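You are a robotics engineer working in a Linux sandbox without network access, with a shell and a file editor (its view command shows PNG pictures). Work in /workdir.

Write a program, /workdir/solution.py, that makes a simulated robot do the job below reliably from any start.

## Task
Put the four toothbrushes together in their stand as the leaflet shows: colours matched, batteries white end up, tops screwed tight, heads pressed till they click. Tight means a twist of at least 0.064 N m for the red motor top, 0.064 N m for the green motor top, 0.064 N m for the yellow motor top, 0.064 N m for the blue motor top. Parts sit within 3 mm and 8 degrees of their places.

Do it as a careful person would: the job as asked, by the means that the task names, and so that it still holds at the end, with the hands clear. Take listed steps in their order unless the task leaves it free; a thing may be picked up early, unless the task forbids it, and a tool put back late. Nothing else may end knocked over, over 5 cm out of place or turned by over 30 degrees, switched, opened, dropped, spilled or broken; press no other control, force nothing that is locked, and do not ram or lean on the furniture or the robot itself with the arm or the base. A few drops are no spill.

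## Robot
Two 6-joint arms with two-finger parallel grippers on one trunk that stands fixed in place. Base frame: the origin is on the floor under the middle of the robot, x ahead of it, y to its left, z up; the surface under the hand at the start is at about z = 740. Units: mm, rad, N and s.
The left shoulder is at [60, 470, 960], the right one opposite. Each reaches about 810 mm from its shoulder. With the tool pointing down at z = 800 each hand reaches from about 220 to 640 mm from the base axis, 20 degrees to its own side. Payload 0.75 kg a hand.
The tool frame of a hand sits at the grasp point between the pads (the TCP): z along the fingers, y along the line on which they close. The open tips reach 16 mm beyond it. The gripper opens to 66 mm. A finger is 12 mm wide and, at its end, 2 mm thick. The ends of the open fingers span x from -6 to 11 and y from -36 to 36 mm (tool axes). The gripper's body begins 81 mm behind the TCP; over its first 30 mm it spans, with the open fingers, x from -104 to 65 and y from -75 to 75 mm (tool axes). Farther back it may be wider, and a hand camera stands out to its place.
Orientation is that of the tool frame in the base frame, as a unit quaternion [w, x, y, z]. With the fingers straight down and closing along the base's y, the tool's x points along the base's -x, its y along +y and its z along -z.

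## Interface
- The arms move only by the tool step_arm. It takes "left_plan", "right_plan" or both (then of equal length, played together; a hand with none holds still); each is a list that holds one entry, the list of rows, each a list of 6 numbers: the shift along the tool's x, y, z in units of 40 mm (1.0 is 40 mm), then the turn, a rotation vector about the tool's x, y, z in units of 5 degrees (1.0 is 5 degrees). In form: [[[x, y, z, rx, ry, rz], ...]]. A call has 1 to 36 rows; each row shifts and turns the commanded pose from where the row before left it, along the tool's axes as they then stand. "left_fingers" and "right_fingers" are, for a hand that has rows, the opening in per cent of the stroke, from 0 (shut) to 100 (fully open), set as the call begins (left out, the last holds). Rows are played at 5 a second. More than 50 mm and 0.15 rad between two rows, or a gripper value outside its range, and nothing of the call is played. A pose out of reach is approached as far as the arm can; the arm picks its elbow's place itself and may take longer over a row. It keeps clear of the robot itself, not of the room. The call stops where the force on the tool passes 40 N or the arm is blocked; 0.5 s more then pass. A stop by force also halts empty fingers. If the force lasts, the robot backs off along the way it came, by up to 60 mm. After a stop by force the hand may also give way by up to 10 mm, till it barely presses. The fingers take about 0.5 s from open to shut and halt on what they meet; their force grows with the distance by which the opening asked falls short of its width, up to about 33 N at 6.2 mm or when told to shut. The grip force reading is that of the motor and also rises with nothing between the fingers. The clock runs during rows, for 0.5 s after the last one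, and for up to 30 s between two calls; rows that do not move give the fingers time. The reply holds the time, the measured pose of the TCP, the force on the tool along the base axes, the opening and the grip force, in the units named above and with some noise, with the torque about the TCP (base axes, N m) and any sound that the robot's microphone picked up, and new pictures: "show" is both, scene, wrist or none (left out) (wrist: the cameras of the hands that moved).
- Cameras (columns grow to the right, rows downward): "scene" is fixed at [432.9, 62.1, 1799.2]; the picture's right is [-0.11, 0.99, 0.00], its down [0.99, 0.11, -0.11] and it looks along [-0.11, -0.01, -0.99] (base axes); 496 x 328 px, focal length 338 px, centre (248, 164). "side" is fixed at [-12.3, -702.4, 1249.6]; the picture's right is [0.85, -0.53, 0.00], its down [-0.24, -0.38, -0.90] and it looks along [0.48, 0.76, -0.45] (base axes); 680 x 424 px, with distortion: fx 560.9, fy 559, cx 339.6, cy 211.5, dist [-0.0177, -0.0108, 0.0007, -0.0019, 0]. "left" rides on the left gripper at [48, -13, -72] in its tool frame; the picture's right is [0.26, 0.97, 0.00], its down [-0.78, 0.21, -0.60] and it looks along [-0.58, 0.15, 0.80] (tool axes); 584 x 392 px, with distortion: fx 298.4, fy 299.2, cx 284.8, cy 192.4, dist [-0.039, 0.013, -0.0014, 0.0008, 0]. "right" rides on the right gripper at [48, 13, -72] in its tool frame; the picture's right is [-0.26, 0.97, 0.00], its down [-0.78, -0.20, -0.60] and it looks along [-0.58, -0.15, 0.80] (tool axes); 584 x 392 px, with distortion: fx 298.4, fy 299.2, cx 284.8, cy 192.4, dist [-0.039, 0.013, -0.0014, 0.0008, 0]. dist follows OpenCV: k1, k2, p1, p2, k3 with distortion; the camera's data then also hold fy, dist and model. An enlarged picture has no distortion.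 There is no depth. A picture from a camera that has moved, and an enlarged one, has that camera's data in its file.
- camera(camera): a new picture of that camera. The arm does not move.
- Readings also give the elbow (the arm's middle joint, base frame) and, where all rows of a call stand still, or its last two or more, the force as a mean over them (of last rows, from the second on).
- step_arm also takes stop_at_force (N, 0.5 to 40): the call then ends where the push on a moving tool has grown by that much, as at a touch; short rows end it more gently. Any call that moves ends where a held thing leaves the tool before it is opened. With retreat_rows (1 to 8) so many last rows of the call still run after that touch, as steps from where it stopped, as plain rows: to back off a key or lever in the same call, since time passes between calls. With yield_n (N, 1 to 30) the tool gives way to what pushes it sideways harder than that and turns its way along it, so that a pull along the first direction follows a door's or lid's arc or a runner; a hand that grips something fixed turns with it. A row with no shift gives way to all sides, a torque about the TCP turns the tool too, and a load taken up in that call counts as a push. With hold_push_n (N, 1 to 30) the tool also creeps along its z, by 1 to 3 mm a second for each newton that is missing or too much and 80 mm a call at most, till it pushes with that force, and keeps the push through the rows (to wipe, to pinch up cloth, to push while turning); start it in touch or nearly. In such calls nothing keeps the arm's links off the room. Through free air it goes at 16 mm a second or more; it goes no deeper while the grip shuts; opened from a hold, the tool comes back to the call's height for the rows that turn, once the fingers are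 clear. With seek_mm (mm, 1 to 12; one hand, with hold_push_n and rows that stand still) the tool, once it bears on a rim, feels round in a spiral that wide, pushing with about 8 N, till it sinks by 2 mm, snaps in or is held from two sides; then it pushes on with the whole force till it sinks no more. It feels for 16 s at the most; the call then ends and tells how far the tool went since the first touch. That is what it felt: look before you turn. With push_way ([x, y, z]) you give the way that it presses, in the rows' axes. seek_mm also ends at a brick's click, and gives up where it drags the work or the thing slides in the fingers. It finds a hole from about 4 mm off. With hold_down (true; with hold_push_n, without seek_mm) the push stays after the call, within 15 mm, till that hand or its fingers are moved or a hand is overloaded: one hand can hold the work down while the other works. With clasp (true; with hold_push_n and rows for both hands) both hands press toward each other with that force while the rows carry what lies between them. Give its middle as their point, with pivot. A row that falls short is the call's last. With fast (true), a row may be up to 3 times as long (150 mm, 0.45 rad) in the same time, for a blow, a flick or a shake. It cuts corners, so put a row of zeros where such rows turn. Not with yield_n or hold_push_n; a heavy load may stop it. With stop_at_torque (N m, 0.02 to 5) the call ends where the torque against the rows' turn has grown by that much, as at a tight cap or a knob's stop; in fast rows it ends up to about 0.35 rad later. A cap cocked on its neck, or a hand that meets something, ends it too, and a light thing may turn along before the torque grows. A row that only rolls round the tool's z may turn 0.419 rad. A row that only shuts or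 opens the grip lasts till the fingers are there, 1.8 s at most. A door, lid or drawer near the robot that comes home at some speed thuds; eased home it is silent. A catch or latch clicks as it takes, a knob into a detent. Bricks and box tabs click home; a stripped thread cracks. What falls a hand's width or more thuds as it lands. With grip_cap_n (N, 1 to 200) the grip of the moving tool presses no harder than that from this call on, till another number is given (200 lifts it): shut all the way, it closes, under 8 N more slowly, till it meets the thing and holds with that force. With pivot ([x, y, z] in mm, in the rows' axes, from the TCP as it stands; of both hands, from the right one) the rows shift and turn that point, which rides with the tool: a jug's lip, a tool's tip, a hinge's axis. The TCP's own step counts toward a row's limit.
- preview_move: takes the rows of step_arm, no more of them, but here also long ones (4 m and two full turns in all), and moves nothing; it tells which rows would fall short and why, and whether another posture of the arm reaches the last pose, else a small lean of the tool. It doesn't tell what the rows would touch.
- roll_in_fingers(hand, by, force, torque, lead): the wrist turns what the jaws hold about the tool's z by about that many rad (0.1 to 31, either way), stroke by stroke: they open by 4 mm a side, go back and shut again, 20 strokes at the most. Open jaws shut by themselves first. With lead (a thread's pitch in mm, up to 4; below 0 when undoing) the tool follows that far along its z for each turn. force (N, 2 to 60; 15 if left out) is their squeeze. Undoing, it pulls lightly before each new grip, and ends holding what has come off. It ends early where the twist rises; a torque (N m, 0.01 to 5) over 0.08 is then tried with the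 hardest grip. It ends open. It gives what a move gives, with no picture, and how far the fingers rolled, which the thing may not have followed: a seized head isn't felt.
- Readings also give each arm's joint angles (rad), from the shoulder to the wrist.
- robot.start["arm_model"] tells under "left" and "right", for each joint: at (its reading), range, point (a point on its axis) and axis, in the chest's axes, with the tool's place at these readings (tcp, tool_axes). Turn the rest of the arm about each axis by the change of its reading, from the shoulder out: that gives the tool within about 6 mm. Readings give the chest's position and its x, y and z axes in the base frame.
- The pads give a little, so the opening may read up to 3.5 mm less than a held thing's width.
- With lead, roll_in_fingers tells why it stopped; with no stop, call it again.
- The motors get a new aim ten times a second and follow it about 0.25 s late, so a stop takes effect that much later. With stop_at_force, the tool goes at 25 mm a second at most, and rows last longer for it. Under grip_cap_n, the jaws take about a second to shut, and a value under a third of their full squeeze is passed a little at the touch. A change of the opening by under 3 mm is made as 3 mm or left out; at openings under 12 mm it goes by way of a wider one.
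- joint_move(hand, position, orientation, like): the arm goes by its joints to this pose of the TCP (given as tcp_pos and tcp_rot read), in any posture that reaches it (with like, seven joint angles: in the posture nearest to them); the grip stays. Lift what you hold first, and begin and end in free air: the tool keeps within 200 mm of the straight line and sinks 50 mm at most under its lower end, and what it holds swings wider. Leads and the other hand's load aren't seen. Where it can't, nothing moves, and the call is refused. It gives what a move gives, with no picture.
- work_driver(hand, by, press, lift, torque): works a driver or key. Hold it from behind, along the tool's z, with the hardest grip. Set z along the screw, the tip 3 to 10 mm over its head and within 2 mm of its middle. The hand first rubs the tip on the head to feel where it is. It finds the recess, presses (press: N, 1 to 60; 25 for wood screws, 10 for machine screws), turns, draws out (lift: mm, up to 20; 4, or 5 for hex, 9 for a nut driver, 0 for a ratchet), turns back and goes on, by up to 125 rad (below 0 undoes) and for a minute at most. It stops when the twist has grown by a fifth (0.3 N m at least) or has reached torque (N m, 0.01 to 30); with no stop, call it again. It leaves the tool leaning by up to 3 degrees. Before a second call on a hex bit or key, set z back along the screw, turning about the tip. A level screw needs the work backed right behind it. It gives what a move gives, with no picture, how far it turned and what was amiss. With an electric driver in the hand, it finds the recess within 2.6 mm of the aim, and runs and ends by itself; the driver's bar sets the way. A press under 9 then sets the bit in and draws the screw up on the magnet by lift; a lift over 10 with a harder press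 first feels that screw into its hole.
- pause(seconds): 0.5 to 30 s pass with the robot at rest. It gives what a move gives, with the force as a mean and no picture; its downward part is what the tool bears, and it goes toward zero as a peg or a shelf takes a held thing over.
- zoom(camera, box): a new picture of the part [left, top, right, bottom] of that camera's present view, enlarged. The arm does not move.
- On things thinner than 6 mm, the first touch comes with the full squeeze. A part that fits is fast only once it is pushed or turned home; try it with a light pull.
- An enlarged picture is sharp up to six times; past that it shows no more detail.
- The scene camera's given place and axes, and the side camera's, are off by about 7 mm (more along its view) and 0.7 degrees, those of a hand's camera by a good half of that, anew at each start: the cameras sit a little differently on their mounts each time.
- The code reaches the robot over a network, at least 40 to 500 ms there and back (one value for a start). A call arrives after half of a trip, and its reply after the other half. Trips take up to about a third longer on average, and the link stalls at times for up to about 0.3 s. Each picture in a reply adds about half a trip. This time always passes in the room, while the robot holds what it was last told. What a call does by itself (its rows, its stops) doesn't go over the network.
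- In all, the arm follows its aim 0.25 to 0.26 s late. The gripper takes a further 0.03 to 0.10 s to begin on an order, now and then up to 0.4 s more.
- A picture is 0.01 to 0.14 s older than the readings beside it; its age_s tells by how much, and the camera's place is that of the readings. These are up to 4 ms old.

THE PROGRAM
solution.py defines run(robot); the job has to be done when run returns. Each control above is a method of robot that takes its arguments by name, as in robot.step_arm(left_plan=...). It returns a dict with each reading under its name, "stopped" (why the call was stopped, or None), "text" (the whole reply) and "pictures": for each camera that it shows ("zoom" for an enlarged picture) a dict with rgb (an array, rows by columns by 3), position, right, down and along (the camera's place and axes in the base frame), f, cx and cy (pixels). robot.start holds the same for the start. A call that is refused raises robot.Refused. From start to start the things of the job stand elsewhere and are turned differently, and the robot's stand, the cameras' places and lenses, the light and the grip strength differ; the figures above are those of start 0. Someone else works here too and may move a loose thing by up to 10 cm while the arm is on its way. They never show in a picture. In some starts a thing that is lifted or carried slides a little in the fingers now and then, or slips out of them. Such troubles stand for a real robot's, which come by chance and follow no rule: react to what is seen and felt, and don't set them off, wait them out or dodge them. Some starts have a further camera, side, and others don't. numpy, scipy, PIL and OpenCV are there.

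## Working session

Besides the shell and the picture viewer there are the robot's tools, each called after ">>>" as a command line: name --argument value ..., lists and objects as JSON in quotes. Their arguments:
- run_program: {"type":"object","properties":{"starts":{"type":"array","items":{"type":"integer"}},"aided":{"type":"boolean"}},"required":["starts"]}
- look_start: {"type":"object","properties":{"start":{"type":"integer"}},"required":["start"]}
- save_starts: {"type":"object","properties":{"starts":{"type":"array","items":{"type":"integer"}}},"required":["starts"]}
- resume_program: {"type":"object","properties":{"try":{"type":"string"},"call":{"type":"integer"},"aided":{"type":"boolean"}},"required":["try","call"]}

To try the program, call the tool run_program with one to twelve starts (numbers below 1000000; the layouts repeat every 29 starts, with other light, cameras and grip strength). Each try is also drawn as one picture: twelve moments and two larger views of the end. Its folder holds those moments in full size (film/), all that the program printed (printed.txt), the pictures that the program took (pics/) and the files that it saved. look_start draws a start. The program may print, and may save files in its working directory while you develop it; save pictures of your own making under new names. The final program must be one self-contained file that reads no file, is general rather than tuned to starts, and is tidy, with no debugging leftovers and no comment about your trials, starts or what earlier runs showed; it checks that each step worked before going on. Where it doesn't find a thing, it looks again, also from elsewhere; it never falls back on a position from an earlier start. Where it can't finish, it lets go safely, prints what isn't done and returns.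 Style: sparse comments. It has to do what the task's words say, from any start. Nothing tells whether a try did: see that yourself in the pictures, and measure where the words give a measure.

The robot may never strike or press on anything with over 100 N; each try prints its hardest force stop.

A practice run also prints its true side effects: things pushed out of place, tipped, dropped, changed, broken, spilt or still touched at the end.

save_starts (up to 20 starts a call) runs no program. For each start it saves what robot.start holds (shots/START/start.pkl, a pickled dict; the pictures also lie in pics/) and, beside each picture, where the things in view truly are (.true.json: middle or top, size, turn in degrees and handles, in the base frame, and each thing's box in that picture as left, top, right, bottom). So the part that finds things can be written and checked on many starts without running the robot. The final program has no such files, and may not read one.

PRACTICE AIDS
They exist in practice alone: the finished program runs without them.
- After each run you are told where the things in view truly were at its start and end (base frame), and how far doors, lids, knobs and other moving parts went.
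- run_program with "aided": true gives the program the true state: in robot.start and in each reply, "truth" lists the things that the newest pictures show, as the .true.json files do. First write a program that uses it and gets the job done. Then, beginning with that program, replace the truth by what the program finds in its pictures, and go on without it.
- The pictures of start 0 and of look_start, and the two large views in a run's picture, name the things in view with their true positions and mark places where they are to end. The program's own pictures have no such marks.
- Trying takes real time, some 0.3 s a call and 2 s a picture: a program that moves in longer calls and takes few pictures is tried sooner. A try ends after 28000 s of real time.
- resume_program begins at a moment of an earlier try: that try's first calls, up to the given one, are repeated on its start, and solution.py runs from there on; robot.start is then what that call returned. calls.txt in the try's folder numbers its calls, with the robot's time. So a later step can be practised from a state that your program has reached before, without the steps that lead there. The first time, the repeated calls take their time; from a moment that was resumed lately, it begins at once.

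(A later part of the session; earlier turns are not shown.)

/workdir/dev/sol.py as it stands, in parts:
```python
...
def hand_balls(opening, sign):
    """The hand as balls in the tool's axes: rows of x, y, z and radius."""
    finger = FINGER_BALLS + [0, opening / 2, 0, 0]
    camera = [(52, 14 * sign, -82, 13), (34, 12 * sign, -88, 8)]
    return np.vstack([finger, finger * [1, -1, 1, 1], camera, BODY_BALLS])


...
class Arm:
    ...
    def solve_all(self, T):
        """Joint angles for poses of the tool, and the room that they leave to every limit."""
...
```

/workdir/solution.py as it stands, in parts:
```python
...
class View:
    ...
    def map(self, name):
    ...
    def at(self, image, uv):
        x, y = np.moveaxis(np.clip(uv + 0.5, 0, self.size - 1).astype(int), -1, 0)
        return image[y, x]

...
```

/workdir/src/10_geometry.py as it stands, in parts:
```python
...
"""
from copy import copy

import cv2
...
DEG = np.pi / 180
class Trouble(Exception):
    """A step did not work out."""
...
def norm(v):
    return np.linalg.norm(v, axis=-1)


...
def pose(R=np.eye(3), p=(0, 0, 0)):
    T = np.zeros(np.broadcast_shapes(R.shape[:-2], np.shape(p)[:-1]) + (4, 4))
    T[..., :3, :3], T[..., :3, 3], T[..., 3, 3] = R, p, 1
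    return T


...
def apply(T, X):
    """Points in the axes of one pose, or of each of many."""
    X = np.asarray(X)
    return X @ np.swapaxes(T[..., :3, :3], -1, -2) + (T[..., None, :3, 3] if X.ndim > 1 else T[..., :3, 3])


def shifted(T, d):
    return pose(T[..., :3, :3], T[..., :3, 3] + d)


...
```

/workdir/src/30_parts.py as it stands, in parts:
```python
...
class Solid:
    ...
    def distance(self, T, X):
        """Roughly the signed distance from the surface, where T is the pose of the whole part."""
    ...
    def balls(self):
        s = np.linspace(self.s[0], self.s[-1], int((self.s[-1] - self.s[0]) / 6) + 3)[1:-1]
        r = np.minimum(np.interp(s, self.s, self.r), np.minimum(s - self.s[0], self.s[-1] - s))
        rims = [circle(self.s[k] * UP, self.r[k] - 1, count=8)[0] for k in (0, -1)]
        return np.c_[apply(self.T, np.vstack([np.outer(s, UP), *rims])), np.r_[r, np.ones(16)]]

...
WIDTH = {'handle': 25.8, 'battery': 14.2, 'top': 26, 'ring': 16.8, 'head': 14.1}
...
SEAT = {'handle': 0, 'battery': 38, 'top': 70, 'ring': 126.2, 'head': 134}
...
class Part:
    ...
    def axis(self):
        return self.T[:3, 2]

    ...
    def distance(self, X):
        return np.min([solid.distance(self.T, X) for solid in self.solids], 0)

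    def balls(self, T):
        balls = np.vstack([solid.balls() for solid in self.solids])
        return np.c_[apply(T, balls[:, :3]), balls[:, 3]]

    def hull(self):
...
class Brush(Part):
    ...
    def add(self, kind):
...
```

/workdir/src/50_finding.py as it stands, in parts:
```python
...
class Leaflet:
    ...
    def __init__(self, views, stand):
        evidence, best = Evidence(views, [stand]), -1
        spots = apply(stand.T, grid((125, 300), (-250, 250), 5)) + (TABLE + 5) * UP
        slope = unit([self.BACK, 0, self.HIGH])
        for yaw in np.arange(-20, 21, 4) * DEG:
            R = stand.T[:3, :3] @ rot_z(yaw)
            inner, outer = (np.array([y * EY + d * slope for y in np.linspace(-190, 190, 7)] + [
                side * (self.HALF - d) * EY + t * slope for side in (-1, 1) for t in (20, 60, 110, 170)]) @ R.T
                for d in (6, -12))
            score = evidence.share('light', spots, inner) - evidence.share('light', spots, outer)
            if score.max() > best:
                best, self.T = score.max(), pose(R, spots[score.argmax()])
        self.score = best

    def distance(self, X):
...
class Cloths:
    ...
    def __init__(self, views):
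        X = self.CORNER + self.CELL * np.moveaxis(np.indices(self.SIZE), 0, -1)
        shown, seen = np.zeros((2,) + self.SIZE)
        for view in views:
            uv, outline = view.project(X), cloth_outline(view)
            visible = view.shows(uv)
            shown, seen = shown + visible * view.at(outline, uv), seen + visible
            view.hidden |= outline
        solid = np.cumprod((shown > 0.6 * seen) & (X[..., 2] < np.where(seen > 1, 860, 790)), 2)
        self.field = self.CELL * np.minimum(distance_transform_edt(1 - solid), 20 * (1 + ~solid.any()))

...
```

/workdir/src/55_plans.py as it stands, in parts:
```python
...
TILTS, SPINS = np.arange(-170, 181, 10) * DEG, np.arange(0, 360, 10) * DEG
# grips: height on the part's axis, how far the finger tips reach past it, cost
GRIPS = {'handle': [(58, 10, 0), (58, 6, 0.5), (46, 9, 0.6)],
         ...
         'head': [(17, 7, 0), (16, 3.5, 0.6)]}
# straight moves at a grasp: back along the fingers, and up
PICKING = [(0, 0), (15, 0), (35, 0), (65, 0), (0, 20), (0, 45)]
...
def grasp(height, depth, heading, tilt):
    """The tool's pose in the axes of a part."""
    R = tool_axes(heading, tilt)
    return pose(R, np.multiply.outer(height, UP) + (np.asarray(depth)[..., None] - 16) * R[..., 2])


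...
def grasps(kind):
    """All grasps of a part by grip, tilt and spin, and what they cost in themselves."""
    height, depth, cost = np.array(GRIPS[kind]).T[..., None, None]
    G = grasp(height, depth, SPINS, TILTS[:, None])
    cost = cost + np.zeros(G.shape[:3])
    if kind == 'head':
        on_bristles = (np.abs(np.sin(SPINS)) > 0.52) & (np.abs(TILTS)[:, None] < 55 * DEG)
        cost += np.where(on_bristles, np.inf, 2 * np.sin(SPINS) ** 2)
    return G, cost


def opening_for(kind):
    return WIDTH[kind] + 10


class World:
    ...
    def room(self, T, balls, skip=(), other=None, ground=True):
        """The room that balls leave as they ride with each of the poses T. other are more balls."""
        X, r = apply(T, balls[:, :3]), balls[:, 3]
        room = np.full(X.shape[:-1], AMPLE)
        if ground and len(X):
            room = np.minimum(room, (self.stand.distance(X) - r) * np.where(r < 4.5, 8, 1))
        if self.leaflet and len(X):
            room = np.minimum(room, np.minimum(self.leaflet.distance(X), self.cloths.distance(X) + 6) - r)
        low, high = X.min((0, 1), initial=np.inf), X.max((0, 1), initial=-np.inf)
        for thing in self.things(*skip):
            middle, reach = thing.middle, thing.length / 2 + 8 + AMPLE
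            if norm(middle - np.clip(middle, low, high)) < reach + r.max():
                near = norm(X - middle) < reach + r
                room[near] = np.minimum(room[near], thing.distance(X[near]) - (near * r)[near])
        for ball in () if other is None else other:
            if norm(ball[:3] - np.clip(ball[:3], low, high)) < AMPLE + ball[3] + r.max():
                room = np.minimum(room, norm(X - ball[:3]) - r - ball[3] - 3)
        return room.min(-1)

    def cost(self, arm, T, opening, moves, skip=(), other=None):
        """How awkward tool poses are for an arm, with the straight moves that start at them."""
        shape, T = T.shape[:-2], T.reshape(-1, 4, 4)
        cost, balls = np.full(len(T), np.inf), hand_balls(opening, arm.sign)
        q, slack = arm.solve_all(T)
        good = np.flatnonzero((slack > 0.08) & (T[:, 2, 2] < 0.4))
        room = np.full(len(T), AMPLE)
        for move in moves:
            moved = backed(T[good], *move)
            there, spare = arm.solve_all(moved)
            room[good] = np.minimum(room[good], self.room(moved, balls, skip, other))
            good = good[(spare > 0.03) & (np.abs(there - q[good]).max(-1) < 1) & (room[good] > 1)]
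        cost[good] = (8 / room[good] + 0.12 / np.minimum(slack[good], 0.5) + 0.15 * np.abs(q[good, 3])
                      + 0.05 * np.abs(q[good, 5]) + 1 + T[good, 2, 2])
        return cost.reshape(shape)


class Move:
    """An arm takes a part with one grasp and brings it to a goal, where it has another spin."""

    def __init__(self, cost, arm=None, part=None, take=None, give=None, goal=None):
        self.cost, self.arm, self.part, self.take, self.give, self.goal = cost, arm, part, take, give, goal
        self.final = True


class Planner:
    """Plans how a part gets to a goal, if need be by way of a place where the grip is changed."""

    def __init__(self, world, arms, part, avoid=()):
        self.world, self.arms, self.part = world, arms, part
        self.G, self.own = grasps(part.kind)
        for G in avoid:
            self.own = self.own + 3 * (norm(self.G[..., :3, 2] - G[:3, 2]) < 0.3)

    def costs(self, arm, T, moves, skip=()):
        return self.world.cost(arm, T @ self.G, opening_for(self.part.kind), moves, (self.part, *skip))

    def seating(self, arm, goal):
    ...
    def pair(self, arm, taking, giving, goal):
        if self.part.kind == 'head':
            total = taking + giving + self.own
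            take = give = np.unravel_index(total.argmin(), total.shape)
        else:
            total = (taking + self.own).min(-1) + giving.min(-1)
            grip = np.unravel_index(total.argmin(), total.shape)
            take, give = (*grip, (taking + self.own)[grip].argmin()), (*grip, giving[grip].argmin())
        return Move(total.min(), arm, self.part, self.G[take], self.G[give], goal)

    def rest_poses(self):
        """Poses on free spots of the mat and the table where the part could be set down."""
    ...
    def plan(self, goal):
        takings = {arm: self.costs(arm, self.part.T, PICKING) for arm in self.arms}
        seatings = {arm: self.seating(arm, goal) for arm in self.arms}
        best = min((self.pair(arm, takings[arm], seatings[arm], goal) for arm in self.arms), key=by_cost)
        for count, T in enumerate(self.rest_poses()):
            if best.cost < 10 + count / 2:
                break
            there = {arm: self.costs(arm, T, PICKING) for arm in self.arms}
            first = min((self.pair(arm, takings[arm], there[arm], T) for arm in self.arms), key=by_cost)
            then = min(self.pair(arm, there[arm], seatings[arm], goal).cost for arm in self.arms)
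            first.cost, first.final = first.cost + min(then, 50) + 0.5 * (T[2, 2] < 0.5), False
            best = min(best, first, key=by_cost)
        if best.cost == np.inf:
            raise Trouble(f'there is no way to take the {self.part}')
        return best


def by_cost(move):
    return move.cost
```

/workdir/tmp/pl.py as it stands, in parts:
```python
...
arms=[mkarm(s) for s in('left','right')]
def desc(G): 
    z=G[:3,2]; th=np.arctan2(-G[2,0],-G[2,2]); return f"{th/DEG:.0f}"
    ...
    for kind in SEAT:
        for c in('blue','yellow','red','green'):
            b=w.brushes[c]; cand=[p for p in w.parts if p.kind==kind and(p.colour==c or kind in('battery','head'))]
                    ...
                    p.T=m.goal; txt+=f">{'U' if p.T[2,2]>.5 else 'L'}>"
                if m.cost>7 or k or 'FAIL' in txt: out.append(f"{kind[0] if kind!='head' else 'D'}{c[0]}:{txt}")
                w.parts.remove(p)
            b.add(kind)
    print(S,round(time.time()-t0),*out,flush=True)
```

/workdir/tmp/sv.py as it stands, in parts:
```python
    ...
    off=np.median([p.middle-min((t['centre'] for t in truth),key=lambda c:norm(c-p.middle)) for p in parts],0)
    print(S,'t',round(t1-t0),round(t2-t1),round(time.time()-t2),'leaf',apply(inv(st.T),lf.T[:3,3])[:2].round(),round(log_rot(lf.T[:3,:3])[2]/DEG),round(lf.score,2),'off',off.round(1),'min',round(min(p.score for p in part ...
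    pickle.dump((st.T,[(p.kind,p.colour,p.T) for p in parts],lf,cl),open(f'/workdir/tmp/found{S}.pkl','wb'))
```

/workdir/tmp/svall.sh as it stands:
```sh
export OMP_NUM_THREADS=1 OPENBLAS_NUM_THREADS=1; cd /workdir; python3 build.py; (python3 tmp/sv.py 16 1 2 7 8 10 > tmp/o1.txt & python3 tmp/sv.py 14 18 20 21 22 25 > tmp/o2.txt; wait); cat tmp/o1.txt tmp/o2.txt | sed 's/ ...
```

View /workdir/tmp/m.png

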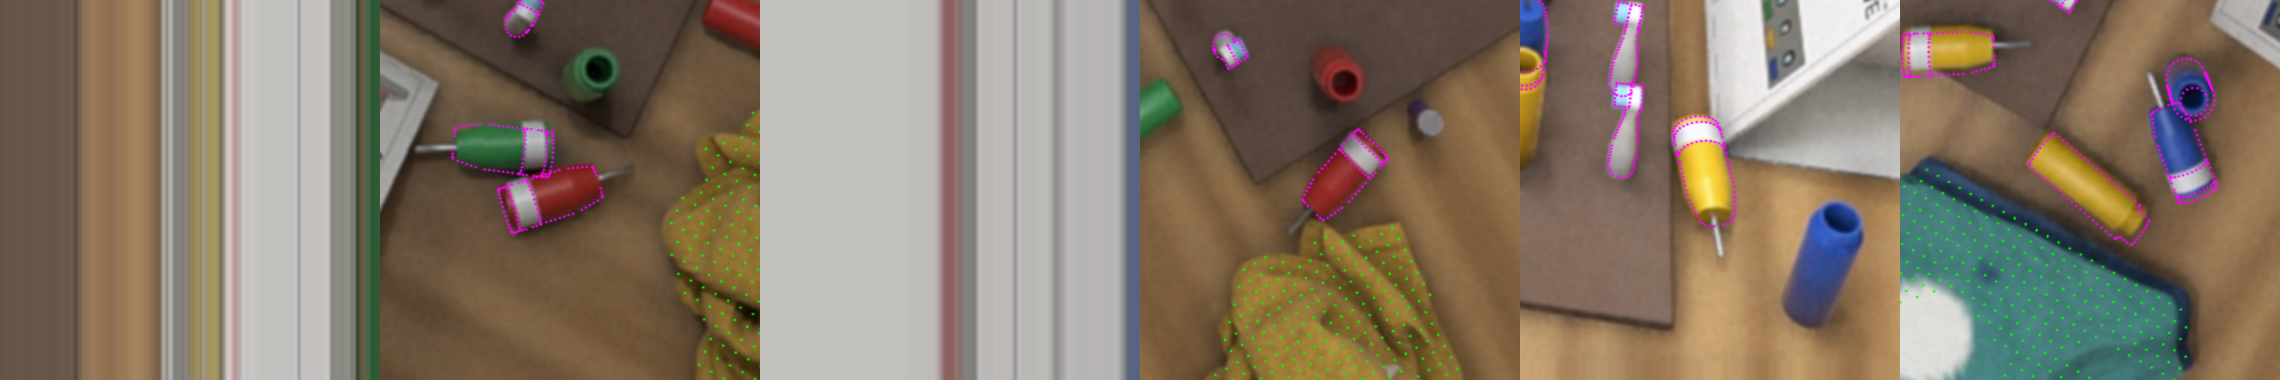

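```bash
cd /workdir && python3 - <<'EOF'
s=open('src/55_plans.py').read()
a=s.index("# grips: height"); b=s.index("# straight moves")
s=s[:a]+'''# grips: height on the part's axis, how far the finger tips reach past it, spare opening, cost
GRIPS = {'handle': [(58, 10, 10, 0), (58, 6, 10, 0.5), (46, 9, 10, 0.6), (56, 3, 6, 2), (26, 5, 7, 2)],
         'battery': [(36, 6, 10, 0), (35, 3.5, 10, 0.4), (34, 2, 6, 1.5), (20, 3, 7, 2)],
         'top': [(30, 10, 10, 0), (30, 6, 10, 0.5), (37, 7, 8, 1), (30, 3, 6, 2), (11, 4, 6, 2.5)],
         'ring': [(4.4, 5, 10, 0), (4.4, 2.8, 10, 0), (5.2, 1.8, 10, 0.3), (6.2, 0.8, 10, 0.8), (6.2, 1, 5, 2)],
         'head': [(17, 7, 10, 0), (16, 3.5, 10, 0.6), (17, 5, 6, 1.5)]}
'''+s[b:]
s=s.replace('''    """All grasps of a part by grip, tilt and spin, and what they cost in themselves."""
    height, depth, cost = np.array(GRIPS[kind]).T[..., None, None]''','''    """All grasps of a part by grip, tilt and spin, their openings and what they cost in themselves."""
    height, depth, spare, cost = np.array(GRIPS[kind]).T[..., None, None]''')
s=s.replace('''    return G, cost


def opening_for(kind):
    return WIDTH[kind] + 10
''','''    return G, WIDTH[kind] + spare.ravel(), cost
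''')
s=s.replace('''            room = np.minimum(room, np.minimum(self.leaflet.distance(X), self.cloths.distance(X) + 6) - r)
''','''            soft = self.cloths.distance(X) - r
            room = np.min([room, self.leaflet.distance(X) - r + 2, 4 + np.maximum(soft, soft / 6)], 0)
''')
s=s.replace('''                room[near] = np.minimum(room[near], thing.distance(X[near]) - (near * r)[near])
''','''                steady = 2 * (abs(thing.axis[2]) < 0.5)
                room[near] = np.minimum(room[near], thing.distance(X[near]) - (near * r)[near] + steady)
''')
s=s.replace("& (room[good] > 1)]","& (room[good] > -1.5)]")
s=s.replace('''        cost[good] = (8 / room[good] + 0.12''','''        tight = 8 / np.maximum(room[good], 1.5) + 4 * np.maximum(1.5 - room[good], 0)
        cost[good] = (tight + 0.12''')
a=s.index("class Move:"); b=s.index("class Planner")
s=s[:a]+'''# an arm takes a part with one grasp; at the goal, the same grasp may have another spin
Move = namedtuple('Move', 'cost arm take give opening goal final')
# an arm turns a top clockwise through these tool poses, given in the axes of the brush
Stroke = namedtuple('Stroke', 'cost arm poses sweep')


'''+s[b:]
s=s.replace("self.G, self.own = grasps(part.kind)","self.G, self.openings, self.own = grasps(part.kind)")
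s=s.replace('''    def costs(self, arm, T, moves, skip=()):
        return self.world.cost(arm, T @ self.G, opening_for(self.part.kind), moves, (self.part, *skip))
''','''    def costs(self, arm, T, moves):
        return np.array([self.world.cost(arm, T @ G, opening, moves, [self.part])
                         for G, opening in zip(self.G, self.openings)])

    def taking(self, arm):
        """Of grasps that are equally good, the one nearest to the present posture is better."""
        way = np.abs(arm.solve_all(self.part.T @ self.G)[0] - arm.q).max(-1)
        return self.costs(arm, self.part.T, PICKING) + np.minimum(way, 0.6)
''')
s=s.replace("Move(total.min(), arm, self.part, self.G[take], self.G[give], goal)","Move(total.min(), arm, self.G[take], self.G[give], self.openings[take[0]], goal, True)")
s=s.replace("takings = {arm: self.costs(arm, self.part.T, PICKING) for arm in self.arms}","takings = {arm: self.taking(arm) for arm in self.arms}")
s=s.replace('''            first.cost, first.final = first.cost + min(then, 50) + 0.5 * (T[2, 2] < 0.5), False
            best = min(best, first, key=by_cost)''','''            first = first._replace(cost=first.cost + min(then, 50) + 0.5 * (T[2, 2] < 0.5), final=False)
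            best = min(best, first, key=by_cost)''')
s=s.replace('''            if best.cost < 10 + count / 2:
                break''','''            if best.cost < least + count / 3:
                break''')
s=s.replace('''        for count, T in enumerate(self.rest_poses()):''','''        least = min((cost + self.own).min() for cost in takings.values()) + 7
        for count, T in enumerate(self.rest_poses()):''')
s=s.replace('''def by_cost(move):
    return move.cost
''','''def by_cost(option):
    return option.cost


def plan_stroke(world, arm, brush, other=None):
    """The best turn that an arm can give the top of a brush."""
    headings, tilts = np.arange(0, -360, -5) * DEG, np.arange(-30, 91, 6) * DEG
    G = grasp(SEAT['top'] + 33, 9, headings, tilts[:, None])
    T = pose(p=brush.foot) @ G
    costs = world.cost(arm, T, WIDTH['top'] + 10, [(0, 0), (25, 0), (60, 0)], [brush], other)
    best = Stroke(np.inf, arm, None, 0)
    for poses, cost, q in zip(G, costs, arm.solve_all(T)[0]):
        cost = np.where(np.abs(q - np.roll(q, 1, 0)).max(1) < 0.45, cost, np.inf)
        for count in (4, 6, 9, 13, 19, 25, 31, 37, 46, 56, 61):
            spans = (np.arange(len(cost))[:, None] + np.arange(count)) % len(cost)
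            total = cost[spans].max(1) + (2 if other is not None else 7) * 20 / (count - 1)
            if total.min() < best.cost:
                best = Stroke(total.min(), arm, poses[spans[total.argmin()]], (count - 1) * 5 * DEG)
    return best


def plan_hold(world, arms, brush):
    """The arm and the grasp with which to hold a handle, and the stroke of the other arm."""
    headings, tilts = np.arange(0, 360, 5) * DEG, np.arange(60, 91, 5) * DEG
    G = grasp(np.array([46, 52, 58])[:, None, None], 6, headings, tilts[:, None]).reshape(-1, 4, 4)
    T, best = pose(p=brush.foot) @ G, (np.inf,)
    for holder, turner in (arms, arms[::-1]):
        costs = world.cost(holder, T, WIDTH['handle'] + 8, [(0, 0), (25, 0), (55, 0)], [brush])
        for _ in range(8):
            k = costs.argmin()
            if costs[k] + 2 < best[0]:
                stroke = plan_stroke(world, turner, brush, placed(T[k], hand_balls(WIDTH['handle'], holder.sign)))
                if costs[k] + stroke.cost < best[0]:
                    best = (costs[k] + stroke.cost, holder, G[k], stroke)
            costs[norm(G[:, :3, 2] - G[k, :3, 2]) < 0.15] += 3
    if len(best) == 1:
        raise Trouble(f'the two hands do not fit round the {brush}')
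    return best[1:]
''')
open('src/55_plans.py','w').write(s)
s=open('src/10_geometry.py').read()
s=s.replace("from copy import copy\n","from collections import namedtuple\nfrom copy import copy\n")
s=s.replace('''def shifted(''','''def placed(T, balls):
    return np.c_[apply(T, balls[:, :3]), balls[:, 3]]


def shifted(''')
open('src/10_geometry.py','w').write(s)
s=open('src/30_parts.py').read()
s=s.replace('''        balls = np.vstack([solid.balls() for solid in self.solids])
        return np.c_[apply(T, balls[:, :3]), balls[:, 3]]
''','''        return placed(T, np.vstack([solid.balls() for solid in self.solids]))
''')
open('src/30_parts.py','w').write(s)
s=open('src/50_finding.py').read()
s=s.replace('''        self.score = best
''','')
s=s.replace("""        shown, seen = np.zeros((2,) + self.SIZE)
""","""        shown, seen, towel = np.zeros((3,) + self.SIZE)
""").replace("""            view.hidden |= outline
""","""            towel += visible * view.at(view.map('towel') - view.map('shirt'), uv)
            view.hidden |= outline
""").replace("np.where(seen > 1, 860, 790)","TABLE + np.where(towel > 0, 105, 40)")
s=s.replace('''        self.field = self.CELL * np.minimum(distance_transform_edt(1 - solid), 20 * (1 + ~solid.any()))''','''        solid[-1, -1, -1] = 1
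        self.field = self.CELL * distance_transform_edt(1 - solid)''')
open('src/50_finding.py','w').write(s)
s=open('tmp/sv.py').read().replace("round(lf.score,2),","")
open('tmp/sv.py','w').write(s)
s=open('tmp/pl.py').read()
s=s.replace("('blue','yellow','red','green')","('blue','red','yellow','green')").replace("m.cost>7","m.cost>8.5")
s=s.replace("            b.add(kind)\n","""            b.add(kind)
            if kind=='top':
                sk=min((plan_stroke(w,a,b) for a in arms),key=by_cost); txt=f"[{c[0]} {sk.arm.side[0]}{desc(sk.poses[0])}x{sk.sweep/DEG:.0f}"
                try: h,G,sk=plan_hold(w,arms,b); txt+=f" {sk.arm.side[0]}{desc(sk.poses[0])}x{sk.sweep/DEG:.0f}={sk.cost:.0f} h{desc(G)}]"
                except Trouble: txt+=' NOHOLD]'
                if S in(1,2,7,10,14): out.append(txt)
""")
open('tmp/pl.py','w').write(s)
EOF
bash tmp/svall.sh > /dev/null; export OMP_NUM_THREADS=1 OPENBLAS_NUM_THREADS=1; (python3 tmp/pl.py 16 1 2 7 8 10 > tmp/o1.txt & python3 tmp/pl.py 14 18 20 21 22 25 > tmp/o2.txt; wait); cat tmp/o1.txt tmp/o2.txt
```

```text
16 18 tg:l100/15=9
1 17 tb:r110/12=9 [b r0x300 r0x275=2 h80] tr:l-30/60=21 [r l0x300 l0x275=2 h80] ty:r80/22=9 [y l36x90 r18x40=7 h80] [g l12x90 l12x90=4 h85]
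2 21 [b r18x150 r6x150=4 h80] [r l0x300 r48x25=16 h60] [y l12x150 l6x150=4 h80] [g l0x300 l0x275=2 h80]
7 25 [b l0x300 l18x90=5 h60] [r l0x300 r48x40=9 h60] [y l0x300 l0x300=2 h80] [g l0x300 l0x300=2 h80]
8 18 hg:l-110/30=11>L>l-60/30=6 tr:l-80/11=11
10 28 [b r0x300 r0x275=2 h80] [r l0x300 l0x300=2 h80] [y r0x300 r0x300=2 h80] tg:l90/10=9 [g l0x300 l0x300=2 h80]
14 25 [b r-6x300 r0x275=2 h80] [r l-6x300 l0x300=2 h80] [y r6x150 r6x150=4 h80] [g l0x300 l0x275=2 h80]
18 19 hy:r100/10=11>L>r-60/30=6
20 18
21 16
22 16
25 18 hb:r100/9=10>L>r70/22=6
```

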